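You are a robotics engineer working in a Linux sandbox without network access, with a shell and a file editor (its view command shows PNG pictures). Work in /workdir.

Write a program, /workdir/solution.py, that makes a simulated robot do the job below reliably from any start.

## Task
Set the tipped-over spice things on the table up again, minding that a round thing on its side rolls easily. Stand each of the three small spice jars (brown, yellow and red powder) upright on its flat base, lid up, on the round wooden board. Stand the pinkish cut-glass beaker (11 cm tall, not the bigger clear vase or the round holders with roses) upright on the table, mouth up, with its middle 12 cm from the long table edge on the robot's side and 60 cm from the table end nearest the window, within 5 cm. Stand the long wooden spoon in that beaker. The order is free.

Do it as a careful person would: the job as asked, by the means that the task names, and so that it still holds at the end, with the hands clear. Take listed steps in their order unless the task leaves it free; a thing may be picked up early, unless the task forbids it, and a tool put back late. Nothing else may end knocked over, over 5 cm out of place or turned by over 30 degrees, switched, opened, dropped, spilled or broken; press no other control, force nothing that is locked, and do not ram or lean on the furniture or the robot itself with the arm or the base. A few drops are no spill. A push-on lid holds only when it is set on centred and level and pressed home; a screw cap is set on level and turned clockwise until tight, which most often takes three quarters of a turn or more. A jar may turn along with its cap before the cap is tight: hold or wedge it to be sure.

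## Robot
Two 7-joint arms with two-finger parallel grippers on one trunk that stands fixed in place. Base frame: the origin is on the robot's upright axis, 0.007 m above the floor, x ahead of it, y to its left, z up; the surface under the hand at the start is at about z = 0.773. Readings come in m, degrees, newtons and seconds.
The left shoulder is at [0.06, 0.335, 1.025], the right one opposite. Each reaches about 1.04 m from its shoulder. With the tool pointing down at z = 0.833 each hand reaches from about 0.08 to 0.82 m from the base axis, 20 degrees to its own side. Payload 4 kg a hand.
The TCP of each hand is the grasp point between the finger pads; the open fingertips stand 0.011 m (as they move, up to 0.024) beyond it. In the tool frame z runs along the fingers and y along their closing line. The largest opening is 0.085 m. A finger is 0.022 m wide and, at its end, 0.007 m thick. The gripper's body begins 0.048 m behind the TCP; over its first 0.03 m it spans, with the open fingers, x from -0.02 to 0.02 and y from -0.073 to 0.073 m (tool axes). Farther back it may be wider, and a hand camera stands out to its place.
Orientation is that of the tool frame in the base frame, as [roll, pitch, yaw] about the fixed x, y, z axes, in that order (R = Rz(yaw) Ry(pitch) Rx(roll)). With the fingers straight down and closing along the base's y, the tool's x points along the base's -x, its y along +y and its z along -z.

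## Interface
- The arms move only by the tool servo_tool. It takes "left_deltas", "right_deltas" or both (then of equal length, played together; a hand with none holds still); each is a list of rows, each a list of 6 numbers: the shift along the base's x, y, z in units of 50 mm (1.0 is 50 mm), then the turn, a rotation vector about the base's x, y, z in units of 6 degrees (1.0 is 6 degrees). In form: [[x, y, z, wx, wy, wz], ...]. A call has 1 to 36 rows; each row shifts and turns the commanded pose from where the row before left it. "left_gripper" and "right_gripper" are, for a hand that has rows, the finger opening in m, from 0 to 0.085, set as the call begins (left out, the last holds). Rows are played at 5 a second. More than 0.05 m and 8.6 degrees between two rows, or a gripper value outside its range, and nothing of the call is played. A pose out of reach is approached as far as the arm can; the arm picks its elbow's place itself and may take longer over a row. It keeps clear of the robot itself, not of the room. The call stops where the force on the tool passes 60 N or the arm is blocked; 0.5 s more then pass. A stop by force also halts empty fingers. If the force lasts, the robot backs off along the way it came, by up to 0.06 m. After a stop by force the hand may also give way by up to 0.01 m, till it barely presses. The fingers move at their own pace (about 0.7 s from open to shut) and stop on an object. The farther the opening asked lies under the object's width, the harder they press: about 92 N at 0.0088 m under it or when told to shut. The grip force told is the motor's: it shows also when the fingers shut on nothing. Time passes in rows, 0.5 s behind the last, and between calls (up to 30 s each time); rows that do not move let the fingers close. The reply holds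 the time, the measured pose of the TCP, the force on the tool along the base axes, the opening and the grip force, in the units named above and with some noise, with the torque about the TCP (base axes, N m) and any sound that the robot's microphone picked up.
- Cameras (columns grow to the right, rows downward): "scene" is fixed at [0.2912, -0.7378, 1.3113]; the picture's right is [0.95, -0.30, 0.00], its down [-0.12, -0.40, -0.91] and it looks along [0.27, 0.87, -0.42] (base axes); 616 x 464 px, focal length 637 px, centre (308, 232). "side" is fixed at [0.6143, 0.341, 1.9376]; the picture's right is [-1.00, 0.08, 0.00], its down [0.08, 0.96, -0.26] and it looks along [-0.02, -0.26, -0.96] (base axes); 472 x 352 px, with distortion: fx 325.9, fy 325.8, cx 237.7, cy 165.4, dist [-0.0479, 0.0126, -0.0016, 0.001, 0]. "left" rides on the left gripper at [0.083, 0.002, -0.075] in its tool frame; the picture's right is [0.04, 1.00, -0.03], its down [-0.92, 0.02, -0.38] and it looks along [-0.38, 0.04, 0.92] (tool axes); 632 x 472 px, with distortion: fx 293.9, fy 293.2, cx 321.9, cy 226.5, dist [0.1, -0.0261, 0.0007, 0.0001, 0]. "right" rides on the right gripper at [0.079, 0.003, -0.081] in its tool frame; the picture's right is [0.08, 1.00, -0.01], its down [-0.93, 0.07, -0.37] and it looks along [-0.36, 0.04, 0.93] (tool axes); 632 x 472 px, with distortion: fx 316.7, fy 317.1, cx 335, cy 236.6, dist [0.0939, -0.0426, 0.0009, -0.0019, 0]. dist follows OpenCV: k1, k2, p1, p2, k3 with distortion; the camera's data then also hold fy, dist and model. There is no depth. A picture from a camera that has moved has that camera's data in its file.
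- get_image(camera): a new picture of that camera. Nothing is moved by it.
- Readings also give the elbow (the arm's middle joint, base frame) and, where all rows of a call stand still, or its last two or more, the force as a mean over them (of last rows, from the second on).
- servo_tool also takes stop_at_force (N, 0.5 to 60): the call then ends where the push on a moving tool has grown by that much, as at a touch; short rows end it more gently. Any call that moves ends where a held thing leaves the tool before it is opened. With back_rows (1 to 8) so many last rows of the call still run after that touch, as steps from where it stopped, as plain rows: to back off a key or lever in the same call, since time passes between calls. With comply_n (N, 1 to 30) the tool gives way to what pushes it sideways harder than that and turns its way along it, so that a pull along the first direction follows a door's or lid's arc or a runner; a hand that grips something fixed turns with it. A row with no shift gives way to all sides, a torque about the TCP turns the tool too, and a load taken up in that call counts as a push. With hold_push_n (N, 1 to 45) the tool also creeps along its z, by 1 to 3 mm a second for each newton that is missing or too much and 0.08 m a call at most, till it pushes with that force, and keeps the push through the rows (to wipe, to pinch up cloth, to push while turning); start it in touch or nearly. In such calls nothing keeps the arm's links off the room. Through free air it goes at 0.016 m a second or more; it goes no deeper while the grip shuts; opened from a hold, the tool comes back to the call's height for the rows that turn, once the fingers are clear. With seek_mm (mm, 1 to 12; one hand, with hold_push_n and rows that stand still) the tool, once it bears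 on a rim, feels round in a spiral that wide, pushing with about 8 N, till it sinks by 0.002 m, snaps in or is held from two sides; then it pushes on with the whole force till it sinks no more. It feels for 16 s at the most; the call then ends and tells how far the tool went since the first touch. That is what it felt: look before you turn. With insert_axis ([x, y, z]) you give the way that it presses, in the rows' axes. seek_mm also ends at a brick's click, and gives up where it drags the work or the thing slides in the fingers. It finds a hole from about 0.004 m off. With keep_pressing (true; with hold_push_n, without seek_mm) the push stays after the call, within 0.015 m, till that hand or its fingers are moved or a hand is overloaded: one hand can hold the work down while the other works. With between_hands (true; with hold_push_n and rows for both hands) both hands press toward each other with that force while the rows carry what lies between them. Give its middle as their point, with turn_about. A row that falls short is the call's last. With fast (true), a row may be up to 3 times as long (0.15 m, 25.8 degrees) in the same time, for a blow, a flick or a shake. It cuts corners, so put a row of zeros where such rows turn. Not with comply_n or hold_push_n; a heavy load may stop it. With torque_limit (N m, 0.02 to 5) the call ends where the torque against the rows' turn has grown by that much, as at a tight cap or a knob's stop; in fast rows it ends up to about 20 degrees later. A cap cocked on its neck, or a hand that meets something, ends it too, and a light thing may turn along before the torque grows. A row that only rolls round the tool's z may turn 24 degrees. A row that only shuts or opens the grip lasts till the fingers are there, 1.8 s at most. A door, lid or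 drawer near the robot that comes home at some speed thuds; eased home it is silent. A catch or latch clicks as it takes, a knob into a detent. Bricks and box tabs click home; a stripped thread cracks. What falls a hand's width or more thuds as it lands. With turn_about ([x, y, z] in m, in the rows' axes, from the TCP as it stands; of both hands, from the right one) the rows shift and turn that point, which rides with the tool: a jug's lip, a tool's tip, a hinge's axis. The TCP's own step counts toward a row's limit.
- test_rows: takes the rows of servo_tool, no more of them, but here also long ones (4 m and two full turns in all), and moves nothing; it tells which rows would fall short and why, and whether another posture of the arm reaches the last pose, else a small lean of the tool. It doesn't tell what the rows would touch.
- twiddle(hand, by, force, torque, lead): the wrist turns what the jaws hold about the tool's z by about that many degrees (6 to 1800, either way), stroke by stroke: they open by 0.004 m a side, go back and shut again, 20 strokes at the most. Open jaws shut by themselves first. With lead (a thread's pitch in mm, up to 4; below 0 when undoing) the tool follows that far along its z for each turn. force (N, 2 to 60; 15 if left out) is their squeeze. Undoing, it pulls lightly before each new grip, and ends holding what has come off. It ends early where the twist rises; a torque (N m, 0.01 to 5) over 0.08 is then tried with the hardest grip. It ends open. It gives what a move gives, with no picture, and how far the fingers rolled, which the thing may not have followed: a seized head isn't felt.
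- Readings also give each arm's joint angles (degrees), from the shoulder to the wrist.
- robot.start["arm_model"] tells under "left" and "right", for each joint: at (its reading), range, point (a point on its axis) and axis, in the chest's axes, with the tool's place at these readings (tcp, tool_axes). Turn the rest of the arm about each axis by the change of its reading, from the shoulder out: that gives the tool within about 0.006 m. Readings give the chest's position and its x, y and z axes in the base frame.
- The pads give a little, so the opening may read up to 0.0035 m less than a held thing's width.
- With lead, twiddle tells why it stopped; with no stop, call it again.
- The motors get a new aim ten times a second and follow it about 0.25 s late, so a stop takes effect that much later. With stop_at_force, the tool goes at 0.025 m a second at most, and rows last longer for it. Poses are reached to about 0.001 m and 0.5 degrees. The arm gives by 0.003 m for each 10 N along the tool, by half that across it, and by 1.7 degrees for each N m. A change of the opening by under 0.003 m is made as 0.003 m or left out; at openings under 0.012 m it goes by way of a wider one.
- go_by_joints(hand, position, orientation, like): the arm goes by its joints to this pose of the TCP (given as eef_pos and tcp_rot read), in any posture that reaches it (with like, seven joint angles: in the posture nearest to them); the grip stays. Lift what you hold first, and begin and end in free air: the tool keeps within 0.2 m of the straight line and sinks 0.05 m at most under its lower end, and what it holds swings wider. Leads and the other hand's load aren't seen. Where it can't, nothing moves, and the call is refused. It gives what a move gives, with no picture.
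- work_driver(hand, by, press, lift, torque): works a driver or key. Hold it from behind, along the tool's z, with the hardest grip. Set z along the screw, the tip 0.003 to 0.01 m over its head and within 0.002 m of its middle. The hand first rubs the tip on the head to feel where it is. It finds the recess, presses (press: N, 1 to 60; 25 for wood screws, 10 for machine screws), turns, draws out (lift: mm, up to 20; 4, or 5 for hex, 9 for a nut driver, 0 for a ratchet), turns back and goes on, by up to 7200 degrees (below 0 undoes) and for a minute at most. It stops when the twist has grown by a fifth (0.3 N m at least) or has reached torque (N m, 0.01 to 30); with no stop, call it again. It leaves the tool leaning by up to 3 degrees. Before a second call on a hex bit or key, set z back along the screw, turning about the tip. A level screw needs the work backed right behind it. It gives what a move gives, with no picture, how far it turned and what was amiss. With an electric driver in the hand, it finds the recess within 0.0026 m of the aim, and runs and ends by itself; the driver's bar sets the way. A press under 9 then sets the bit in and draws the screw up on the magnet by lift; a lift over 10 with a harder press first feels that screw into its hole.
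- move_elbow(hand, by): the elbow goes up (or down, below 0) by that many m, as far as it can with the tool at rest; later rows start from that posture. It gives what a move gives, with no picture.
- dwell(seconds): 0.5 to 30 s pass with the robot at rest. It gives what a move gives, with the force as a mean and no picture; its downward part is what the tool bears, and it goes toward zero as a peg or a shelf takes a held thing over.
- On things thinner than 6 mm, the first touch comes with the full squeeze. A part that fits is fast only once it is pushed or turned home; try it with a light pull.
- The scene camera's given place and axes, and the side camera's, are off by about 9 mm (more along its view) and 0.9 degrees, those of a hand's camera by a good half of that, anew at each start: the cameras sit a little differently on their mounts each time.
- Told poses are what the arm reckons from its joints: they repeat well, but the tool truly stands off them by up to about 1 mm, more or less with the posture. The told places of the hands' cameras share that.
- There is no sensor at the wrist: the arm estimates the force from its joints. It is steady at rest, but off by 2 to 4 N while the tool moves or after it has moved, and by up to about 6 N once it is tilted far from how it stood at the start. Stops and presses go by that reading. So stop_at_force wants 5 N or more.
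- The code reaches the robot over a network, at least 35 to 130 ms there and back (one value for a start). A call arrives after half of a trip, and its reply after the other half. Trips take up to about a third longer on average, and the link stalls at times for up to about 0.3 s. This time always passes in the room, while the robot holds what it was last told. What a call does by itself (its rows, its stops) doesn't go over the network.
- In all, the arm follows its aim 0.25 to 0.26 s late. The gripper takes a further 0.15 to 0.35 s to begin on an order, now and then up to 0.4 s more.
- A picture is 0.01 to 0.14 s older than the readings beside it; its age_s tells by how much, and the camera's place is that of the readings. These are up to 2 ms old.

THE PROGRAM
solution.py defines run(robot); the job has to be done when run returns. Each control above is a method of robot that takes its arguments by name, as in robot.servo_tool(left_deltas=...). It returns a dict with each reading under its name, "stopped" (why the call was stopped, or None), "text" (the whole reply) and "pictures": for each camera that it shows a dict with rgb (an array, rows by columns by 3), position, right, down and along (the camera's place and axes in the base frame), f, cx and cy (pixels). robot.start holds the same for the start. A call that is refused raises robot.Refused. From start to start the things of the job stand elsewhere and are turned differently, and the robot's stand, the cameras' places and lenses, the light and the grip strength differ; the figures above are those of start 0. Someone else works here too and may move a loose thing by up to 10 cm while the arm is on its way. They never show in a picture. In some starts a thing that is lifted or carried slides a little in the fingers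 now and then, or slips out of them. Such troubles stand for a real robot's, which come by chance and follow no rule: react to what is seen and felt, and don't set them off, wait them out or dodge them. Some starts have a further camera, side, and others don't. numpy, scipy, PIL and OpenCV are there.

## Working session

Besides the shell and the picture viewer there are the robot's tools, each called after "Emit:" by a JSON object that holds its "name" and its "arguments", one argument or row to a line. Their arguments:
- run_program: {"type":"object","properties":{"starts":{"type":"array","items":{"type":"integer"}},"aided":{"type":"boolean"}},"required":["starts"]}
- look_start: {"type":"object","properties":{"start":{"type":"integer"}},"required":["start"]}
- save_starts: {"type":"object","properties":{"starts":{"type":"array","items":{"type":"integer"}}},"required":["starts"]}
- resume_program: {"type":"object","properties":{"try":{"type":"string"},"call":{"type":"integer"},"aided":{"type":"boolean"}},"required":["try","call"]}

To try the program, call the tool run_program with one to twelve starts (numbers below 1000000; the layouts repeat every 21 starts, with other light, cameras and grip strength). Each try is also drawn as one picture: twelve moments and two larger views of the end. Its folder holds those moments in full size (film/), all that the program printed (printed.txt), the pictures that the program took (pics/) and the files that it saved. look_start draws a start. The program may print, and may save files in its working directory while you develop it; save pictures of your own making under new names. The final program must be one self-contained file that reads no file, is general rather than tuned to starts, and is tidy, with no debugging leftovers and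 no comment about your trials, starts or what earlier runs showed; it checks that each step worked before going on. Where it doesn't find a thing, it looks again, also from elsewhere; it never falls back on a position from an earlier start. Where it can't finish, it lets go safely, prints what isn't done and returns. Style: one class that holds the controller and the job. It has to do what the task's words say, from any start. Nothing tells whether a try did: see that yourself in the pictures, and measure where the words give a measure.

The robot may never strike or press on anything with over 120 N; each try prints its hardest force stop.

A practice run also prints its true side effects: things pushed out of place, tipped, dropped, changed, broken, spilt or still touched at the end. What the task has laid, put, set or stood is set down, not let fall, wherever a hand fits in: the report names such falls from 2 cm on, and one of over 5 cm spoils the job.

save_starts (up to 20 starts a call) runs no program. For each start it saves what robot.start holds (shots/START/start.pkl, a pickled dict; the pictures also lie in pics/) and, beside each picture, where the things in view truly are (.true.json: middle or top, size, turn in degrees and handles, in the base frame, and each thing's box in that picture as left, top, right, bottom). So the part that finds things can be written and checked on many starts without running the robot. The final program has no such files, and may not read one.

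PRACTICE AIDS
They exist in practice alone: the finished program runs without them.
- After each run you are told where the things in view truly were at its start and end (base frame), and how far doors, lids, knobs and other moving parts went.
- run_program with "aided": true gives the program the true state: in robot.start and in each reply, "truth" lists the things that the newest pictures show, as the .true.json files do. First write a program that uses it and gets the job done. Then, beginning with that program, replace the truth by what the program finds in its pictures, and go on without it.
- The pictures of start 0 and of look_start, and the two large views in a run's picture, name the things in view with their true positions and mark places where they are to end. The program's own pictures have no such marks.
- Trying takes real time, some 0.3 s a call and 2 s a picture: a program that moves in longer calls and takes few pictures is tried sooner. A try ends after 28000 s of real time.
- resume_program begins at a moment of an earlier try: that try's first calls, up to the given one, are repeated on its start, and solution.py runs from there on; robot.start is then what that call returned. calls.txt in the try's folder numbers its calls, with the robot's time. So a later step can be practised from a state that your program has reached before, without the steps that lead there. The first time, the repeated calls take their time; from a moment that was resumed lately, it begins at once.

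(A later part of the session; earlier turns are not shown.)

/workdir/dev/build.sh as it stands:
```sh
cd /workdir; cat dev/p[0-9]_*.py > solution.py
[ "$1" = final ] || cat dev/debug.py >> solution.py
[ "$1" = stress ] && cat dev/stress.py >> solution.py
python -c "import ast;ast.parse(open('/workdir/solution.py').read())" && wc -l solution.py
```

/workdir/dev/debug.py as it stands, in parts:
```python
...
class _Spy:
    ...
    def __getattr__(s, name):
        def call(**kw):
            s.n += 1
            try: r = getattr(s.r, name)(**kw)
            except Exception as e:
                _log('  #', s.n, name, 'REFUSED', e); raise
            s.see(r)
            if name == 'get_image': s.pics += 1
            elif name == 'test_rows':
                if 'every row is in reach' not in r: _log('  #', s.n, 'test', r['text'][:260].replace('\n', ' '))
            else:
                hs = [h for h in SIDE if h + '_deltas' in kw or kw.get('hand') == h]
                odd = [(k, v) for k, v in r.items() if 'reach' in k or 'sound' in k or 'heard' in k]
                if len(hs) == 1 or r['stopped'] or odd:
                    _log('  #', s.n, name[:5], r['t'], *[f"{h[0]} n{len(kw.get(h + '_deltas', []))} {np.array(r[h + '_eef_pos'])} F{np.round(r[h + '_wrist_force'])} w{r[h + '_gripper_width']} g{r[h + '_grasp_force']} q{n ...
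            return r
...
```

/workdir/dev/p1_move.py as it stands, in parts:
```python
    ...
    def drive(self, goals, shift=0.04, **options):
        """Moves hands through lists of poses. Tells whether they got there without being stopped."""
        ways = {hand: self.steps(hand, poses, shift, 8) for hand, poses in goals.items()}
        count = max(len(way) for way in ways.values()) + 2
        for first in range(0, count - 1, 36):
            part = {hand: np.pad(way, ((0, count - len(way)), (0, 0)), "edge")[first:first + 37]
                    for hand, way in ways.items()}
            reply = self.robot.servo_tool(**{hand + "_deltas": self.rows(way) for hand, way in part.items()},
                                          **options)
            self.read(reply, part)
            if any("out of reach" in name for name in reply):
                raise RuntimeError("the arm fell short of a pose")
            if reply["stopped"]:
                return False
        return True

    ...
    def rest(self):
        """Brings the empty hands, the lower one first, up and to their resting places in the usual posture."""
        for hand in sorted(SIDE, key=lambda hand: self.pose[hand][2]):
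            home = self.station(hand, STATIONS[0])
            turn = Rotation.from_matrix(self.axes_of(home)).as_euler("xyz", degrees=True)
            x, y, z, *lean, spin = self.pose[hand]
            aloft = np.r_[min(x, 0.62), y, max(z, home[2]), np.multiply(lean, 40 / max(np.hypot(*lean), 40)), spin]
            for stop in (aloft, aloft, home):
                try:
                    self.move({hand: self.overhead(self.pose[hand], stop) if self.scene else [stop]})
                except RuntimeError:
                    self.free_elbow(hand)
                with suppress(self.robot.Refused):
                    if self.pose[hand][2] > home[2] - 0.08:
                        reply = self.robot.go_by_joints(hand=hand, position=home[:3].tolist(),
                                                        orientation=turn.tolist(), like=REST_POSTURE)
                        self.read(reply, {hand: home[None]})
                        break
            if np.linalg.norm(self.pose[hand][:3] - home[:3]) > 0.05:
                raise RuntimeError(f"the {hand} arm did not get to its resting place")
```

```bash
cd /workdir && grep -v "servo\|go_by" runs/022_start106/dbg.txt | grep -v "^     \(jar\|cup\|bowl\)" | cut -c1-170
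```

```text
SURVEY 2 table 0.78 place [ 0.551 -0.089  0.78 ] board [0.878 0.102 0.78 ] 1.0396 0.496
     beaker [ 0.554 -0.088  0.836] ax[0. 0. 1.] sz1.00 sc0.63 ~cut glass beaker [0 0 0]
     spoon [0.528 0.442 0.786] ax[-0.99 -0.17  0.  ] sz1.02 sc0.98 ~wooden spoon [ 0  0 -2]
PLAN spoon left 1.8 0.036 [0.506 0.438 0.806 7.886 1.345 9.68 ] [   0.57    -0.094    0.964   64.839  -23.599 -200.   ]
REFIT 12 spoon [0.528 0.442 0.786] ax[-0.99 -0.17  0.  ] sz1.02 sc0.99 ~wooden spoon [ 0  0 -2] moved [0 0 0]
REFIT 13 spoon [0.528 0.442 0.786] ax[-0.99 -0.17  0.  ] sz1.02 sc0.96 ~wooden spoon [-1  0 -2] moved [0 0 0]
INHAND 14 slide [-2  0  0] turn 0 fit wooden spoon [-1  0  0] assumed oon [-1  0 -2]
INHAND 16 slide [-2  0  0] turn 0 fit wooden spoon [-1  0  0] assumed oon [ 0  0 -2]
INHAND 18 slide [-2  0  0] turn 0 fit wooden spoon [-1  0  0] assumed oon [ 0  0 -2]
INHAND 20 slide [-2  0  0] turn 0 fit wooden spoon [-1  1  0] assumed oon [ 0  0 -2]
INHAND 22 slide [-2  0  0] turn 0 fit wooden spoon [0 0 0] assumed oon [ 0  0 -1]
INHAND 24 slide [-2  0  0] turn 0 fit wooden spoon [-1  0  1] assumed oon [ 0  0 -1]
INHAND 26 slide [-2  0  0] turn 0 fit wooden spoon [-1  1  0] assumed oon [ 0  0 -2]
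INHAND 28 slide [-2  0  0] turn 0 fit wooden spoon [-1  1  0] assumed oon [ 0  1 -2]
INHAND 30 slide [-2  0  0] turn 0 fit wooden spoon [0 1 0] assumed oon [ 0  0 -1]
INHAND 32 slide [-3  0  0] turn 0 fit wooden spoon [-1  1  1] assumed oon [ 0  0 -2]
INHAND 34 slide [-2  0  0] turn 0 fit wooden spoon [0 1 0] assumed oon [ 0  1 -2]
INHAND 36 slide [-1  0  0] turn 0 fit wooden spoon [0 1 0] assumed oon [ 0  0 -1]
INHAND 38 slide [-1  0  0] turn 0 fit wooden spoon [0 1 0] assumed oon [ 0  0 -1]
INHAND 40 slide [-2  0  0] turn 0 fit wooden spoon [0 1 0] assumed oon [ 0  0 -2]
INHAND 42 slide [0 0 0] turn 1 fit wooden spoon [0 0 0] assumed oon [ 0  0 -1]
INHAND 44 slide [0 0 0] turn 1 fit wooden spoon [ 1  1 -1] assumed oon [ 1  1 -2]
INHAND 46 slide [2 0 0] turn 2 fit wooden spoon [ 1  0 -2] assumed oon [ 0  0 -1]
INHAND 48 slide [-1  0  0] turn 0 fit wooden spoon [0 2 0] assumed oon [ 1  1 -1]
INHAND 50 slide [-1  0  0] turn 0 fit wooden spoon [1 1 0] assumed oon [ 1  1 -1]
INHAND 52 slide [-3 -1 19] turn 57 fit wooden spoon [0 1 1] assumed  [-11 -10  23]
INHAND 54 slide [0 0 1] turn 0 fit wooden spoon [0 1 0] assumed  spoon [0 1 1]
INHAND 56 slide [ 0  0 -1] turn 0 fit wooden spoon [-1  1  3] assumed  spoon [0 1 1]
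INHAND 58 slide [4 0 1] turn 1 fit wooden spoon [ 1  3 -1] assumed  spoon [0 1 2]
INHAND 60 slide [-1  0  0] turn 1 fit wooden spoon [0 0 3] assumed  spoon [1 0 2]
INHAND 62 slide [-1  0  0] turn 0 fit wooden spoon [0 0 3] assumed  spoon [1 0 2]
INHAND 64 slide [0 0 0] turn 1 fit wooden spoon [1 0 2] assumed  spoon [1 0 2]
INHAND 66 slide [-1  0 -1] turn 0 fit wooden spoon [0 0 3] assumed  spoon [0 0 1]
INHAND 68 slide [0 0 0] turn 1 fit wooden spoon [0 0 2] assumed  spoon [1 0 2]
INHAND 70 slide [0 0 0] turn 1 fit wooden spoon [0 0 3] assumed  spoon [1 0 2]
INHAND 72 slide [0 0 0] turn 0 fit wooden spoon [ 0 -1  2] assumed oon [ 0 -1  2]
INHAND 74 slide [1 0 0] turn 1 fit wooden spoon [ 1 -1  0] assumed  spoon [0 0 1]
INHAND 76 slide [0 0 0] turn 1 fit wooden spoon [0 0 1] assumed  spoon [1 0 2]
REFIT 78 beaker [ 0.554 -0.089  0.836] ax[0. 0. 1.] sz1.00 sc0.54 ~cut glass beaker [0 0 0] moved [0 0 0]
  # 150 move_ 712.5 l n0 [ 0.559 -0.089  1.165] F[3. 1. 0.] w0.0365 g0.1 q[ 41  52 -39   4  42 112 157] e1.28  [('left hand out of reach, approached as far as the arm can
SURVEY 80 table 0.78 place [ 0.551 -0.089  0.78 ] board [0.876 0.101 0.78 ] 1.0326 0.4635
     beaker [ 0.554 -0.088  0.836] ax[0. 0. 1.] sz1.00 sc0.62 ~cut glass beaker [0 0 0]
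     spoon [ 0.595 -0.098  0.929] ax[ 0.41 -0.1   0.91] sz1.00 sc0.92 ~wooden spoon [3 0 7]
RSS 257 cpu 43.2363
```

```bash
cd /workdir && grep -A12 "REFIT 78" runs/022_start106/dbg.txt | cut -c1-420
```

```text
REFIT 78 beaker [ 0.554 -0.089  0.836] ax[0. 0. 1.] sz1.00 sc0.54 ~cut glass beaker [0 0 0] moved [0 0 0]
  # 146 servo 704.7 l n36 [ 0.578 -0.097  0.979] F[ 2. -3. -1.] w0.0115 g57.4 q[ 25  50 -44  52  40  76 139] e1.29 stopped in row 21 (left hand): the force on the tool changed by as much as was asked; the commanded pose now lies on the row's line, as far along as the tool got 
  # 147 servo 707.0 l n5 [ 0.578 -0.097  0.979] F[ 2. -3.  0.] w0.0365 g0.2 q[ 25  50 -44  52  40  76 139] e1.29  
  # 148 servo 709.6 l n10 [ 0.56  -0.089  1.063] F[1. 0. 2.] w0.0365 g0.1 q[ 27  46 -44  44  38  87 142] e1.32  
  # 149 servo 711.5 l n7 [ 0.559 -0.089  1.165] F[3. 1. 0.] w0.0365 g0.0 q[ 41  52 -39   4  42 112 157] e1.28  [('left hand out of reach, approached as far as the arm can', 'row 4 (row 4: joint 4 at its end (1 is at the shoulder); short by 0.017 m and 0.0 degrees)')]
  # 150 move_ 712.5 l n0 [ 0.559 -0.089  1.165] F[3. 1. 0.] w0.0365 g0.1 q[ 41  52 -39   4  42 112 157] e1.28  [('left hand out of reach, approached as far as the arm can', 'row 1')]
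  # 151 go_by 717.4 l n0 [0.45  0.42  1.183] F[ 2. -2.  0.] w0.0365 g0.0 q[-43  10   0  84 -40  94 113] e1.44  
  # 152 servo 719.5 r n7 [ 0.45  -0.42   1.182] F[ 3. -2.  2.] w0.0852 g0.0 q[-40  15   1  77 -38 101 107] e1.43  
  # 153 go_by 720.7 r n0 [ 0.45  -0.42   1.182] F[ 2. -2.  2.] w0.0852 g0.2 q[-42   9   1  84 -40  94 113] e1.44  
  # 169 servo 736.4 l n5 [0.46  0.539 1.183] F[ 0. -1.  0.] w0.0847 g0.1 q[ 19   3  58  83 -14  74  39] e1.44  
  # 170 go_by 741.0 l n0 [0.45  0.42  1.183] F[ 2. -0.  1.] w0.0847 g0.0 q[-42   9   0  84 -40  94 113] e1.44  
  # 171 servo 742.6 r n5 [ 0.461 -0.54   1.183] F[ 2. -2.  2.] w0.0852 g0.0 q[ 20   4  60  83 -15  75  40] e1.44  
  # 172 go_by 747.1 r n0 [ 0.45  -0.42   1.183] F[ 3. -0.  1.] w0.0852 g0.1 q[-42   9   0  84 -40  94 113] e1.44  
```

View /workdir/runs/022_start106/film.png

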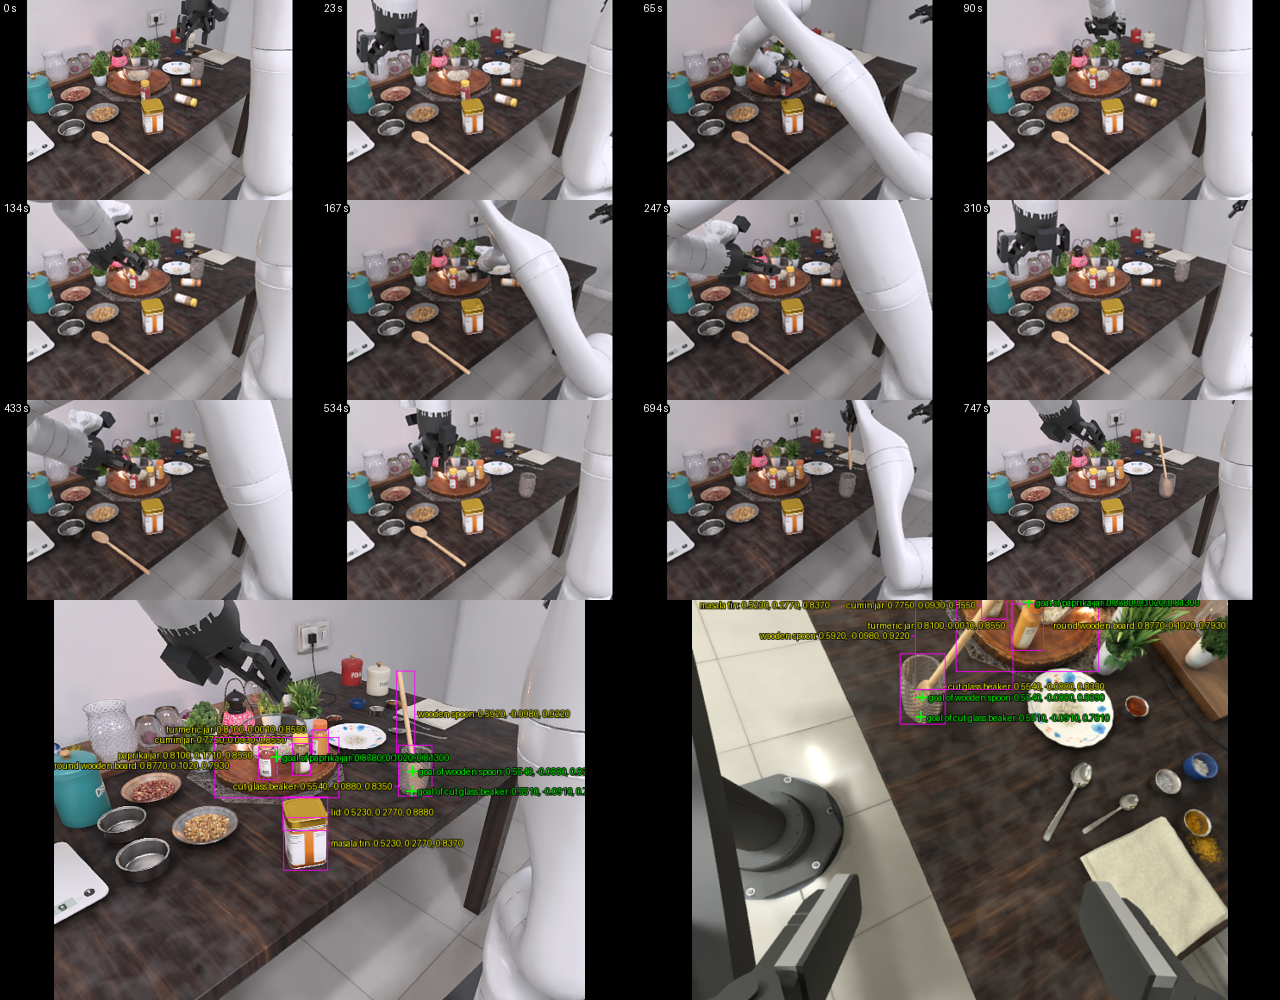

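```bash
cd /workdir && sh dev/build.sh final && awk 'length>120' solution.py; grep -n "note\|_log\|truth" solution.py; python -m pyflakes solution.py 2>&1 | head; cd dev; python t31.py 0
```

```text
1198 solution.py
python3.13: No module named pyflakes
jar 65 median [ 0.01  -0.239  1.234] rms [1.267 1.19  2.076]
beaker 37 median [-0.716  0.039  1.013] rms [2.17  0.911 1.887]
spoon 81 median [-3.34   1.005 -1.255] rms [4.367 2.421 3.326]
```

Emit:
{"name": "run_program", "arguments": {
  "starts": [106,121,122,123,124,125,126,127,128,129,130,131]
}}

```text
start 106: the program ran to its end; ended at 796 s after 501 calls; force stops 0; side effects: none; picture: runs/023_start106/film.png
truly, at the start (base frame, m): cumin jar middle [0.565, 0.051, 0.802], turned -71.0 degrees; round wooden board middle [0.877, 0.102, 0.793], turned -85.0 degrees; turmeric jar middle [0.668, -0.093, 0.802], turned -44.0 degrees; paprika jar middle [0.706, 0.177, 0.832], turned 96.0 degrees; cut glass beaker middle [0.715, -0.192, 0.835], turned -82.0 degrees; table front strip top [0.549, 0.059, 0.781], turned -85.0 degrees; wooden spoon middle [0.494, 0.451, 0.788], turned 10.0 degrees; lid middle [0.523, 0.277, 0.888], turned 65.0 degrees; masala tin middle [0.523, 0.277, 0.837], turned 65.0 degrees; lid middle [0.523, 0.037, 0.802], turned -71.0 degrees; lid middle [0.706, 0.177, 0.877], turned 96.0 degrees
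truly, at the end (base frame, m): cumin jar middle [0.768, 0.093, 0.855], turned 38.0 degrees; round wooden board middle [0.877, 0.102, 0.793], turned -85.0 degrees; turmeric jar middle [0.793, 0.017, 0.855], turned 90.0 degrees; paprika jar middle [0.805, 0.175, 0.855], turned 124.0 degrees; cut glass beaker middle [0.552, -0.087, 0.835], turned -26.0 degrees; table front strip top [0.549, 0.059, 0.781], turned -85.0 degrees; wooden spoon middle [0.588, -0.104, 0.922], turned 153.0 degrees; lid middle [0.523, 0.277, 0.888], turned 65.0 degrees; masala tin middle [0.523, 0.277, 0.837], turned 65.0 degrees
truly, parts that move: kitchen scale tare button slides from 0 (shut) to 2 (open) mm: -0 at the start, -0 to -0 on the way, -0 at the end
Looking again, since the jar is slipping out.
All done.

start 121: the program ran to its end; ended at 875 s after 431 calls; force stops 0; side effects: none; picture: runs/023_start121/film.png
truly, at the start (base frame, m): cumin jar middle [0.592, 0.052, 0.794], turned -73.0 degrees; round wooden board middle [0.853, 0.115, 0.786], turned -84.0 degrees; turmeric jar middle [0.655, -0.075, 0.794], turned -49.0 degrees; paprika jar middle [0.68, 0.186, 0.824], turned -177.0 degrees; cut glass beaker middle [0.693, -0.172, 0.827], turned -87.0 degrees; table front strip top [0.527, 0.063, 0.773], turned -84.0 degrees; wooden spoon middle [0.471, 0.179, 0.781], turned 71.0 degrees; lid middle [0.68, 0.186, 0.869], turned -177.0 degrees; lid middle [0.549, 0.039, 0.794], turned -73.0 degrees; tumbler middle [0.572, -0.305, 0.822], turned 53.0 degrees; mug middle [0.44, 0.502, 0.822], turned 96.0 degrees; lid middle [0.621, -0.104, 0.794], turned -49.0 degrees
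truly, at the end (base frame, m): cumin jar middle [0.75, 0.097, 0.847], turned 30.0 degrees; round wooden board middle [0.854, 0.115, 0.786], turned -84.0 degrees; turmeric jar middle [0.791, 0.011, 0.847], turned 87.0 degrees; paprika jar middle [0.764, 0.185, 0.847], turned -158.0 degrees; cut glass beaker middle [0.437, -0.283, 0.827], turned -60.0 degrees; table front strip top [0.527, 0.063, 0.773], turned -84.0 degrees; wooden spoon middle [0.471, 0.179, 0.781], turned 71.0 degrees; mug middle [0.44, 0.502, 0.822], turned 96.0 degrees; tumbler middle [0.572, -0.305, 0.822], turned 53.0 degrees; steel snack bowl middle [0.657, 0.531, 0.793], turned -119.0 degrees; saucer of chana dal middle [0.698, 0.387, 0.784], turned -97.0 degrees; kitchen scale tare button middle [0.633, 0.654, 0.792], slid to -0.0 (shut 0.0, open 0.002)
truly, parts that move: kitchen scale tare button slides from 0 (shut) to 2 (open) mm: -0 at the start, -0 to -0 on the way, -0 at the end
Looking again, since the jar is slipping out.
Looking again, since the beaker is slipping out.
Looking again, since what is left was not found or is out of reach.
Looking again, since what is left was not found or is out of reach.
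Looking again, since what is left was not found or is out of reach.
Looking again, since what is left was not found or is out of reach.
Looking again, since what is left was not found or is out of reach.
Looking again, since what is left was not found or is out of reach.
Not done: standing the beaker at its place; standing the spoon in the beaker.

start 122: the program ran to its end; ended at 811 s after 474 calls; force stops 0; side effects: none; picture: runs/023_start122/film.png
truly, at the start (base frame, m): cumin jar middle [0.569, -0.016, 0.797], turned -80.0 degrees; round wooden board middle [0.853, -0.003, 0.789], turned -92.0 degrees; turmeric jar middle [0.631, -0.154, 0.797], turned -55.0 degrees; paprika jar middle [0.609, 0.136, 0.797], turned -113.0 degrees; cut glass beaker middle [0.648, -0.26, 0.832], turned -103.0 degrees; table front strip top [0.522, -0.008, 0.776], turned -92.0 degrees; wooden spoon middle [0.488, 0.4, 0.784], turned -2.0 degrees; mug middle [0.544, -0.397, 0.824], turned -52.0 degrees; lid middle [0.568, 0.153, 0.797], turned -113.0 degrees; lid middle [0.594, -0.179, 0.796], turned -55.0 degrees; lid middle [0.525, -0.024, 0.797], turned -80.0 degrees
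truly, at the end (base frame, m): cumin jar middle [0.751, 0.005, 0.85], turned 105.0 degrees; round wooden board middle [0.853, -0.003, 0.789], turned -92.0 degrees; turmeric jar middle [0.76, -0.071, 0.85], turned 90.0 degrees; paprika jar middle [0.795, 0.077, 0.85], turned 92.0 degrees; cut glass beaker middle [0.509, -0.154, 0.832], turned -133.0 degrees; table front strip top [0.522, -0.008, 0.776], turned -92.0 degrees; wooden spoon middle [0.495, -0.192, 0.92], turned 69.0 degrees; lid middle [0.538, 0.621, 0.883], turned 100.0 degrees; mug middle [0.544, -0.397, 0.824], turned -52.0 degrees; masala tin middle [0.538, 0.621, 0.832], turned 100.0 degrees
truly, parts that move: kitchen scale tare button slides from 0 (shut) to 2 (open) mm: -0 at the start, -0 to -0 on the way, -0 at the end
Looking again, since the jar is slipping out.
Looking again, since the arm was stopped: stopped in row 5 (left hand): the held thing left the tool; the commanded pose is now the measured one.
All done.

start 123: the program ran to its end; ended at 960 s after 596 calls; force stops 0; side effects: none; picture: runs/023_start123/film.png
truly, at the start (base frame, m): cumin jar middle [0.596, -0.006, 0.798], turned -78.0 degrees; round wooden board middle [0.879, 0.015, 0.789], turned -89.0 degrees; turmeric jar middle [0.648, -0.159, 0.798], turned -54.0 degrees; paprika jar middle [0.712, 0.096, 0.828], turned 68.0 degrees; cut glass beaker middle [0.695, -0.249, 0.832], turned -103.0 degrees; table front strip top [0.549, -0.009, 0.777], turned -89.0 degrees; wooden spoon middle [0.594, 0.317, 0.784], turned -87.0 degrees; lid middle [0.612, -0.185, 0.798], turned -54.0 degrees; lid middle [0.553, -0.016, 0.797], turned -78.0 degrees
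truly, at the end (base frame, m): cumin jar middle [0.789, -0.057, 0.851], turned -126.0 degrees; round wooden board middle [0.879, 0.015, 0.789], turned -89.0 degrees; turmeric jar middle [0.765, 0.013, 0.851], turned -29.0 degrees; paprika jar middle [0.81, 0.087, 0.851], turned 97.0 degrees; cut glass beaker middle [0.54, -0.157, 0.832], turned -74.0 degrees; table front strip top [0.549, -0.009, 0.777], turned -89.0 degrees; wooden spoon middle [0.562, -0.123, 0.92], turned -121.0 degrees; lid middle [0.528, 0.668, 0.884], turned -33.0 degrees; masala tin middle [0.528, 0.668, 0.833], turned -33.0 degrees
truly, parts that move: kitchen scale tare button slides from 0 (shut) to 2 (open) mm: -0 at the start, -0 to -0 on the way, -0 at the end
Looking again, since the arm was stopped: stopped in row 5 (right hand): the held thing left the tool; the commanded pose is now the measured one.
Looking again, since the beaker is slipping out.
Looking again, since the beaker is no longer where it was.
Looking again, since the arm was stopped: stopped in row 4 (left hand): the held thing left the tool; the commanded pose is now the measured one.
All done.

start 124: the program ran to its end; ended at 623 s after 395 calls; force stops 0; side effects: none; picture: runs/023_start124/film.png
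truly, at the start (base frame, m): cumin jar middle [0.583, -0.12, 0.792], turned 100.0 degrees; round wooden board middle [0.831, -0.027, 0.783], turned -90.0 degrees; turmeric jar middle [0.591, -0.204, 0.791], turned -53.0 degrees; paprika jar middle [0.664, 0.059, 0.822], turned 100.0 degrees; cut glass beaker middle [0.645, -0.285, 0.825], turned -97.0 degrees; table front strip top [0.5, -0.044, 0.77], turned -90.0 degrees; wooden spoon middle [0.503, 0.296, 0.778], turned -56.0 degrees; lid middle [0.539, -0.128, 0.792], turned 100.0 degrees; lid middle [0.555, -0.23, 0.791], turned -53.0 degrees
truly, at the end (base frame, m): cumin jar middle [0.728, -0.028, 0.844], turned -140.0 degrees; round wooden board middle [0.831, -0.027, 0.783], turned -90.0 degrees; turmeric jar middle [0.741, -0.101, 0.844], turned 75.0 degrees; paprika jar middle [0.763, 0.051, 0.844], turned 130.0 degrees; cut glass beaker middle [0.491, -0.195, 0.825], turned -97.0 degrees; table front strip top [0.5, -0.044, 0.77], turned -90.0 degrees; wooden spoon middle [0.518, -0.224, 0.912], turned 131.0 degrees; lid middle [0.439, 0.612, 0.877], turned -105.0 degrees; masala tin middle [0.439, 0.612, 0.827], turned -105.0 degrees; steel snack bowl middle [0.677, 0.4, 0.792], turned -79.0 degrees
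truly, parts that move: kitchen scale tare button slides from 0 (shut) to 2 (open) mm: -0 at the start, -0 to -0 on the way, -0 at the end
Looking again, since the beaker is no longer where it was.
All done.

start 125: the program ran to its end; ended at 555 s after 322 calls; force stops 0; side effects: none; picture: runs/023_start125/film.png
truly, at the start (base frame, m): cumin jar middle [0.662, -0.009, 0.809], turned 107.0 degrees; round wooden board middle [0.906, 0.083, 0.8], turned -86.0 degrees; turmeric jar middle [0.718, -0.066, 0.808], turned -53.0 degrees; paprika jar middle [0.731, 0.147, 0.839], turned 102.0 degrees; cut glass beaker middle [0.737, -0.189, 0.843], turned -76.0 degrees; table front strip top [0.578, 0.042, 0.787], turned -86.0 degrees; wooden spoon middle [0.629, 0.316, 0.795], turned -95.0 degrees; lid middle [0.62, -0.022, 0.809], turned 107.0 degrees; mug middle [0.617, -0.376, 0.838], turned 142.0 degrees; lid middle [0.683, -0.093, 0.808], turned -53.0 degrees; lid middle [0.485, 0.469, 0.894], turned 127.0 degrees
truly, at the end (base frame, m): cumin jar middle [0.804, 0.075, 0.861], turned -95.0 degrees; round wooden board middle [0.906, 0.083, 0.8], turned -86.0 degrees; turmeric jar middle [0.825, 0.001, 0.861], turned 121.0 degrees; paprika jar middle [0.836, 0.154, 0.861], turned 102.0 degrees; cut glass beaker middle [0.58, -0.106, 0.843], turned -76.0 degrees; table front strip top [0.578, 0.042, 0.787], turned -86.0 degrees; wooden spoon middle [0.616, -0.125, 0.931], turned 150.0 degrees; lid middle [0.485, 0.469, 0.894], turned 127.0 degrees; masala tin middle [0.485, 0.469, 0.844], turned 127.0 degrees; lid middle [0.531, 0.63, 0.894], turned 36.0 degrees; mug middle [0.617, -0.376, 0.838], turned 142.0 degrees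; masala tin middle [0.531, 0.63, 0.844], turned 36.0 degrees
truly, parts that move: kitchen scale tare button slides from 0 (shut) to 2 (open) mm: -0 at the start, -0 to -0 on the way, -0 at the end
All done.

start 126: the program ran to its end; ended at 656 s after 405 calls; force stops 0; side effects: none; picture: runs/023_start126/film.png
truly, at the start (base frame, m): cumin jar middle [0.677, 0.045, 0.847], turned -87.0 degrees; round wooden board middle [0.836, 0.054, 0.786], turned -88.0 degrees; turmeric jar middle [0.649, -0.087, 0.795], turned -51.0 degrees; paprika jar middle [0.578, 0.177, 0.794], turned -113.0 degrees; cut glass beaker middle [0.653, -0.226, 0.827], turned -84.0 degrees; table front strip top [0.506, 0.028, 0.773], turned -88.0 degrees; wooden spoon middle [0.458, 0.433, 0.781], turned 166.0 degrees; lid middle [0.536, 0.194, 0.794], turned -113.0 degrees; lid middle [0.677, 0.045, 0.891], turned -87.0 degrees; lid middle [0.615, -0.115, 0.795], turned -51.0 degrees; saucer of chana dal middle [0.706, 0.328, 0.784], turned -61.0 degrees
truly, at the end (base frame, m): cumin jar middle [0.728, 0.065, 0.847], turned -14.0 degrees; round wooden board middle [0.836, 0.054, 0.786], turned -88.0 degrees; turmeric jar middle [0.748, -0.021, 0.847], turned 88.0 degrees; paprika jar middle [0.735, 0.124, 0.847], turned 60.0 degrees; cut glass beaker middle [0.505, -0.119, 0.827], turned -83.0 degrees; table front strip top [0.506, 0.028, 0.773], turned -88.0 degrees; wooden spoon middle [0.535, -0.144, 0.914], turned 141.0 degrees; tumbler middle [0.472, 0.595, 0.82], turned -51.0 degrees; steel snack bowl middle [0.671, 0.492, 0.795], turned -125.0 degrees
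truly, parts that move: kitchen scale tare button slides from 0 (shut) to 2 (open) mm: -0 at the start, -0 to -0 on the way, -0 at the end
Looking again, since the arm was stopped: stopped in row 6 (left hand): the held thing left the tool; the commanded pose is now the measured one.
All done.

start 127: the simulator could not run this start; take another

start 128: the program ran to its end; ended at 542 s after 337 calls; force stops 0; side effects: none; picture: runs/023_start128/film.png
truly, at the start (base frame, m): cumin jar middle [0.594, -0.009, 0.799], turned -82.0 degrees; round wooden board middle [0.875, -0.021, 0.791], turned -93.0 degrees; turmeric jar middle [0.632, -0.177, 0.799], turned -57.0 degrees; paprika jar middle [0.715, 0.074, 0.83], turned 64.0 degrees; cut glass beaker middle [0.671, -0.288, 0.833], turned -86.0 degrees; table front strip top [0.544, -0.018, 0.778], turned -93.0 degrees; wooden spoon middle [0.559, 0.408, 0.786], turned 109.0 degrees; lid middle [0.55, -0.016, 0.799], turned -82.0 degrees; lid middle [0.715, 0.074, 0.874], turned 64.0 degrees
truly, at the end (base frame, m): cumin jar middle [0.766, -0.016, 0.852], turned 105.0 degrees; round wooden board middle [0.875, -0.021, 0.791], turned -93.0 degrees; turmeric jar middle [0.786, -0.089, 0.852], turned 90.0 degrees; paprika jar middle [0.812, 0.055, 0.852], turned 64.0 degrees; cut glass beaker middle [0.525, -0.164, 0.833], turned -75.0 degrees; table front strip top [0.544, -0.018, 0.778], turned -93.0 degrees; wooden spoon middle [0.554, -0.191, 0.921], turned 139.0 degrees; lid middle [0.502, -0.486, 0.885], turned -23.0 degrees; masala tin middle [0.502, -0.486, 0.835], turned -23.0 degrees
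truly, parts that move: kitchen scale tare button slides from 0 (shut) to 2 (open) mm: -0 at the start, -0 to -0 on the way, -0 at the end
All done.

start 129: the program ran to its end; ended at 626 s after 378 calls; force stops 0; side effects: none; picture: runs/023_start129/film.png
truly, at the start (base frame, m): cumin jar middle [0.521, -0.06, 0.801], turned -80.0 degrees; round wooden board middle [0.832, -0.062, 0.793], turned -93.0 degrees; turmeric jar middle [0.647, -0.182, 0.801], turned -54.0 degrees; paprika jar middle [0.672, 0.033, 0.831], turned 67.0 degrees; cut glass beaker middle [0.627, -0.312, 0.835], turned -108.0 degrees; table front strip top [0.501, -0.058, 0.78], turned -93.0 degrees; wooden spoon middle [0.518, 0.141, 0.788], turned -133.0 degrees; lid middle [0.517, -0.445, 0.887], turned 177.0 degrees; masala tin middle [0.517, -0.445, 0.836], turned 177.0 degrees; lid middle [0.61, -0.206, 0.8], turned -54.0 degrees; lid middle [0.477, -0.068, 0.8], turned -80.0 degrees; lid middle [0.672, 0.033, 0.876], turned 67.0 degrees; lid middle [0.526, 0.367, 0.887], turned -134.0 degrees
truly, at the end (base frame, m): cumin jar middle [0.727, -0.054, 0.854], turned 75.0 degrees; round wooden board middle [0.832, -0.062, 0.793], turned -93.0 degrees; turmeric jar middle [0.745, -0.15, 0.854], turned 60.0 degrees; paprika jar middle [0.77, 0.019, 0.854], turned 96.0 degrees; cut glass beaker middle [0.481, -0.203, 0.835], turned -78.0 degrees; table front strip top [0.501, -0.058, 0.78], turned -93.0 degrees; wooden spoon middle [0.506, -0.234, 0.922], turned 127.0 degrees; lid middle [0.517, -0.445, 0.887], turned 177.0 degrees; lid middle [0.526, 0.367, 0.887], turned -134.0 degrees; masala tin middle [0.517, -0.445, 0.836], turned 177.0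 degrees; masala tin middle [0.526, 0.367, 0.836], turned -134.0 degrees; steel snack bowl middle [0.674, 0.362, 0.801], turned -67.0 degrees
truly, parts that move: kitchen scale tare button slides from 0 (shut) to 2 (open) mm: -0 at the start, -0 to -0 on the way, -0 at the end
All done.

start 130: the program ran to its end; ended at 607 s after 362 calls; force stops 0; side effects: none; picture: runs/023_start130/film.png
truly, at the start (base frame, m): cumin jar middle [0.562, -0.022, 0.792], turned -79.0 degrees; round wooden board middle [0.849, -0.015, 0.783], turned -89.0 degrees; turmeric jar middle [0.613, -0.195, 0.792], turned -52.0 degrees; paprika jar middle [0.683, 0.07, 0.822], turned 166.0 degrees; cut glass beaker middle [0.666, -0.273, 0.825], turned -97.0 degrees; table front strip top [0.519, -0.036, 0.771], turned -89.0 degrees; wooden spoon middle [0.481, 0.201, 0.778], turned 107.0 degrees; lid middle [0.578, -0.223, 0.792], turned -52.0 degrees; lid middle [0.683, 0.07, 0.866], turned 166.0 degrees; lid middle [0.53, -0.474, 0.878], turned 30.0 degrees; lid middle [0.519, -0.031, 0.792], turned -79.0 degrees; lid middle [0.519, 0.471, 0.878], turned -131.0 degrees; masala tin middle [0.53, -0.474, 0.827], turned 30.0 degrees; masala tin middle [0.519, 0.471, 0.827], turned -131.0 degrees
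truly, at the end (base frame, m): cumin jar middle [0.747, -0.019, 0.844], turned 107.0 degrees; round wooden board middle [0.849, -0.015, 0.783], turned -89.0 degrees; turmeric jar middle [0.76, -0.094, 0.844], turned 62.0 degrees; paprika jar middle [0.784, 0.053, 0.844], turned -165.0 degrees; cut glass beaker middle [0.515, -0.184, 0.825], turned -82.0 degrees; table front strip top [0.519, -0.036, 0.771], turned -89.0 degrees; wooden spoon middle [0.538, -0.216, 0.912], turned 127.0 degrees; lid middle [0.519, 0.471, 0.878], turned -131.0 degrees; lid middle [0.53, -0.474, 0.878], turned 30.0 degrees; masala tin middle [0.519, 0.471, 0.827], turned -131.0 degrees; masala tin middle [0.53, -0.474, 0.827], turned 30.0 degrees; kitchen scale tare button middle [0.658, 0.518, 0.79], slid to -0.0 (shut 0.0, open 0.002); steel snack bowl middle [0.683, 0.407, 0.791], turned -136.0 degrees
truly, parts that move: kitchen scale tare button slides from 0 (shut) to 2 (open) mm: -0 at the start, -0 to -0 on the way, -0 at the end
Looking again, since the beaker is no longer where it was.
All done.

start 131: the program ran to its end; ended at 664 s after 375 calls; force stops 0; side effects: none; picture: runs/023_start131/film.png
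truly, at the start (base frame, m): cumin jar middle [0.618, 0.072, 0.795], turned -78.0 degrees; round wooden board middle [0.897, 0.089, 0.786], turned -87.0 degrees; turmeric jar middle [0.718, -0.06, 0.795], turned -47.0 degrees; paprika jar middle [0.649, 0.197, 0.795], turned -107.0 degrees; cut glass beaker middle [0.716, -0.191, 0.829], turned -81.0 degrees; table front strip top [0.568, 0.056, 0.774], turned -87.0 degrees; wooden spoon middle [0.534, 0.246, 0.781], turned 130.0 degrees; lid middle [0.566, -0.372, 0.881], turned -94.0 degrees; masala tin middle [0.566, -0.372, 0.83], turned -94.0 degrees; lid middle [0.575, 0.063, 0.794], turned -78.0 degrees; lid middle [0.685, -0.09, 0.794], turned -47.0 degrees; lid middle [0.606, 0.21, 0.795], turned -107.0 degrees
truly, at the end (base frame, m): cumin jar middle [0.795, 0.1, 0.847], turned 90.0 degrees; round wooden board middle [0.898, 0.089, 0.786], turned -87.0 degrees; turmeric jar middle [0.81, 0.014, 0.847], turned 89.0 degrees; paprika jar middle [0.828, 0.164, 0.847], turned 60.0 degrees; cut glass beaker middle [0.566, -0.091, 0.829], turned -63.0 degrees; table front strip top [0.568, 0.056, 0.774], turned -87.0 degrees; wooden spoon middle [0.6, -0.113, 0.917], turned 148.0 degrees; lid middle [0.566, -0.372, 0.881], turned -94.0 degrees; masala tin middle [0.566, -0.372, 0.83], turned -94.0 degrees; mug middle [0.513, 0.546, 0.821], turned -96.0 degrees
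truly, parts that move: kitchen scale tare button slides from 0 (shut) to 2 (open) mm: -0 at the start, -0 to -0 on the way, -0 at the end
All done.
```

View /workdir/runs/023_start121/film.png

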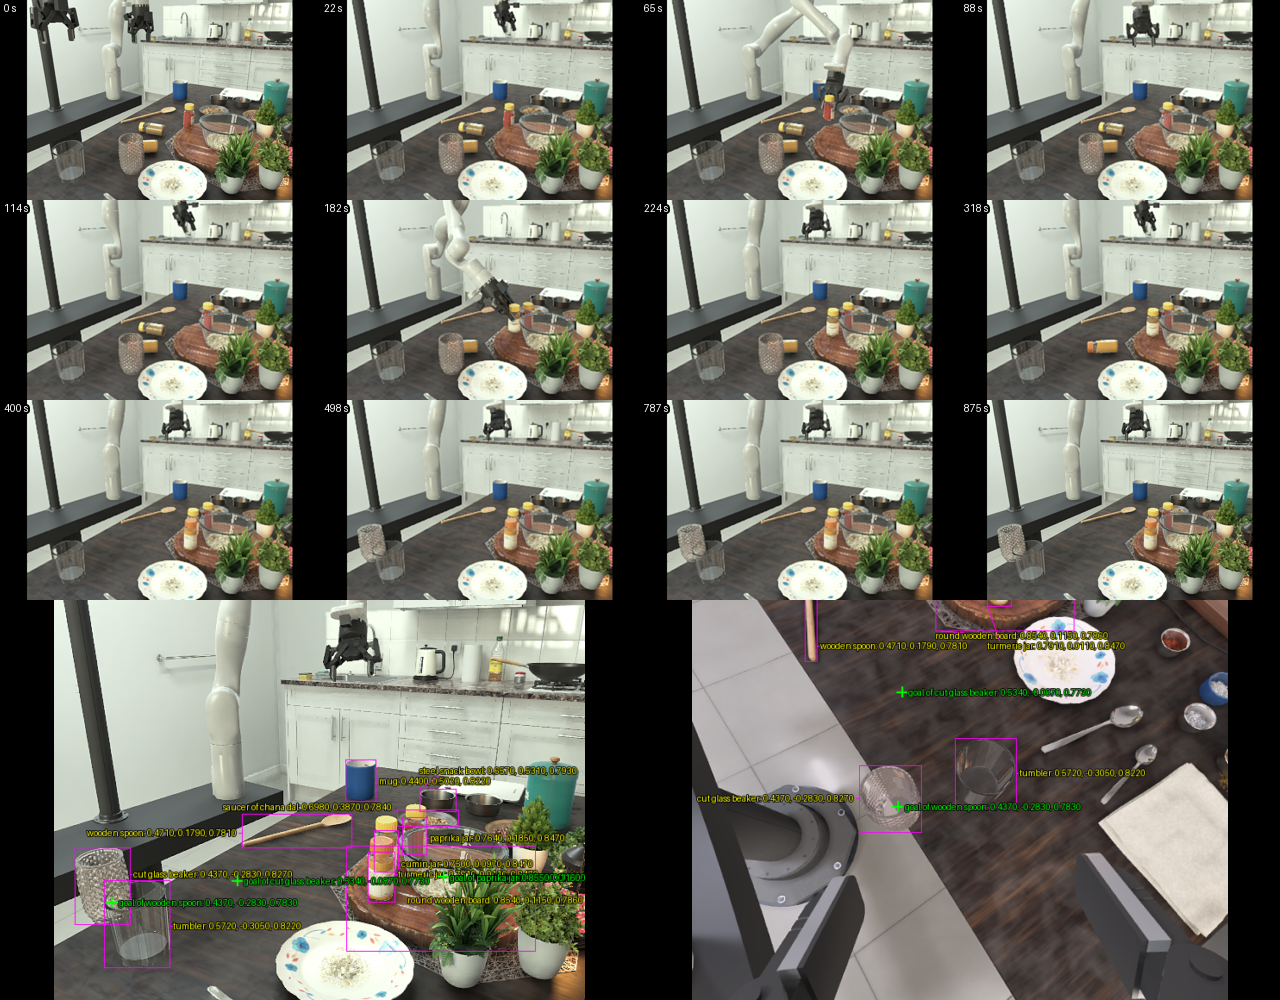

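Emit:
{"name": "save_starts", "arguments": {
  "starts": [121,123]
}}

```text
shots/121: start.pkl, pics/000_scene.true.json, pics/000_right.true.json, pics/000_left.true.json, pics/000_side.true.json
shots/123: start.pkl, pics/000_scene.true.json, pics/000_right.true.json, pics/000_left.true.json, pics/000_side.true.json
```

```bash
cd /workdir && cat dev/t21.py; awk '{print $1,$2,$4}' runs/023_start121/calls.txt | sed -n 195,300p | tr '\n' ';' | sed 's/servo_tool/S/g;s/get_image/I/g;s/go_by_joints/G/g;s/test_rows/T/g'
```

```text
from load import *
for name in sys.argv[1:]:
    r=Raw(name); j=r.j; N=r.nos; k=2
    pos=[json.load(open(r.files[n][:-3]+'json'))['position'] for n in N]
    for k in range(2,len(N)-9):
        if all(np.linalg.norm(np.subtract(pos[k+i],pos[2+i])[:2])<0.07 for i in range(10)):
            j.understand(r.views(N[k:k+10])); s=j.scene
            print(name,N[k],'|'.join(f"{t.kind} {t.at} z{t.axes[2,2]:.1f} {t.score:.2f}" for t in s.things if t.kind not in('bowl','cup')), j.take_stock()[2])
195 353.1 S;196 355.3 S;197 355.6 T;198 357.0 S;199 359.0 S;200 360.8 S;201 363.2 S;202 365.4 S;203 365.5 I;204 365.6 I;205 367.4 S;206 367.5 I;207 367.6 I;208 369.3 S;209 369.4 I;210 369.6 I;211 371.3 S;212 371.4 I;213 371.6 I;214 373.3 S;215 373.4 I;216 373.5 I;217 374.8 S;218 378.4 S;219 380.4 S;220 383.0 S;221 385.8 S;222 394.3 G;223 396.3 S;224 398.0 G;225 399.7 S;226 399.8 I;227 400.0 I;228 402.0 S;229 402.1 I;230 402.3 I;231 405.3 S;232 405.4 I;233 405.6 I;234 407.9 S;235 408.0 I;236 408.1 I;237 411.2 S;238 411.3 I;239 411.4 I;240 413.1 S;241 417.8 G;242 419.4 S;243 424.2 G;244 433.5 T;245 433.6 T;246 435.6 S;247 442.6 S;248 442.7 I;249 445.5 S;250 445.6 I;251 448.4 S;252 450.6 S;253 450.9 T;254 452.5 S;255 454.1 S;256 455.7 S;257 457.4 S;258 458.9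 S;259 460.4 S;260 462.0 S;261 463.4 S;262 465.5 S;263 467.1 S;264 468.6 S;265 470.1 S;266 471.8 S;267 473.4 dwell;268 475.3 S;269 477.4 S;270 480.0 S;271 482.2 S;272 493.6 G;273 495.6 S;274 497.0 G;275 498.2 S;276 498.3 I;277 498.5 I;278 500.5 S;279 500.6 I;280 500.8 I;281 504.0 S;282 504.1 I;283 504.3 I;284 506.5 S;285 506.6 I;286 506.8 I;287 509.8 S;288 509.9 I;289 510.1 I;290 511.7 S;291 516.1 G;292 517.7 S;293 522.2 G;294 546.6 S;295 547.5 G;296 549.1 S;297 550.0 G;298 551.4 S;299 551.4 I;300 551.6 I;
```

```bash
cd /workdir/dev && python t21.py 023_start121 | sed 's/jar \[[^]]*\] z1.0 [0-9.]*|//g' | cut -c1-260
```

```text
023_start121 9 jar [0.64  0.066 0.794] z0.0 0.90|jar [ 0.692 -0.043  0.794] z0.0 0.90|beaker [ 0.694 -0.172  0.772] z1.0 0.64|spoon [0.521 0.319 0.778] z0.0 1.07 ['standing 3 of the jars on the board', 'standing the beaker at its place', 'standing the spoon in
023_start121 72 jar [ 0.693 -0.043  0.794] z0.0 0.90|jar [0.64  0.066 0.794] z0.0 0.90|beaker [ 0.694 -0.173  0.772] z1.0 0.65|spoon [0.522 0.319 0.778] z0.0 1.07 ['standing 2 of the jars on the board', 'standing the beaker at its place', 'standing the spoon i
023_start121 138 jar [ 0.693 -0.043  0.794] z0.0 0.90|beaker [ 0.694 -0.172  0.772] z1.0 0.62|spoon [0.522 0.319 0.778] z0.0 1.07 ['standing 1 of the jars on the board', 'standing the beaker at its place', 'standing the spoon in the beaker']
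023_start121 203 jar [ 0.693 -0.043  0.794] z0.0 0.91|beaker [ 0.58  -0.491  0.772] z1.0 0.47|spoon [0.521 0.319 0.778] z0.0 1.07 ['standing 1 of the jars on the board', 'standing the beaker at its place', 'standing the spoon in the beaker']
023_start121 264 beaker [ 0.58  -0.491  0.772] z1.0 0.48|spoon [0.521 0.319 0.778] z0.0 1.07 ['standing the beaker at its place', 'standing the spoon in the beaker']
023_start121 317 spoon [0.522 0.319 0.778] z0.0 1.09 ['standing the beaker at its place', 'standing the spoon in the beaker']
023_start121 342 spoon [0.521 0.318 0.778] z0.0 1.08 ['standing the beaker at its place', 'standing the spoon in the beaker']
023_start121 367 spoon [0.521 0.319 0.778] z0.0 1.06 ['standing the beaker at its place', 'standing the spoon in the beaker']
023_start121 391 spoon [0.521 0.319 0.778] z0.0 1.07 ['standing the beaker at its place', 'standing the spoon in the beaker']
023_start121 415 spoon [0.521 0.318 0.778] z0.0 1.07 ['standing the beaker at its place', 'standing the spoon in the beaker']
023_start121 439 spoon [0.522 0.319 0.778] z0.0 1.07 ['standing the beaker at its place', 'standing the spoon in the beaker']
023_start121 463 spoon [0.521 0.319 0.778] z0.0 1.05 ['standing the beaker at its place', 'standing the spoon in the beaker']
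```

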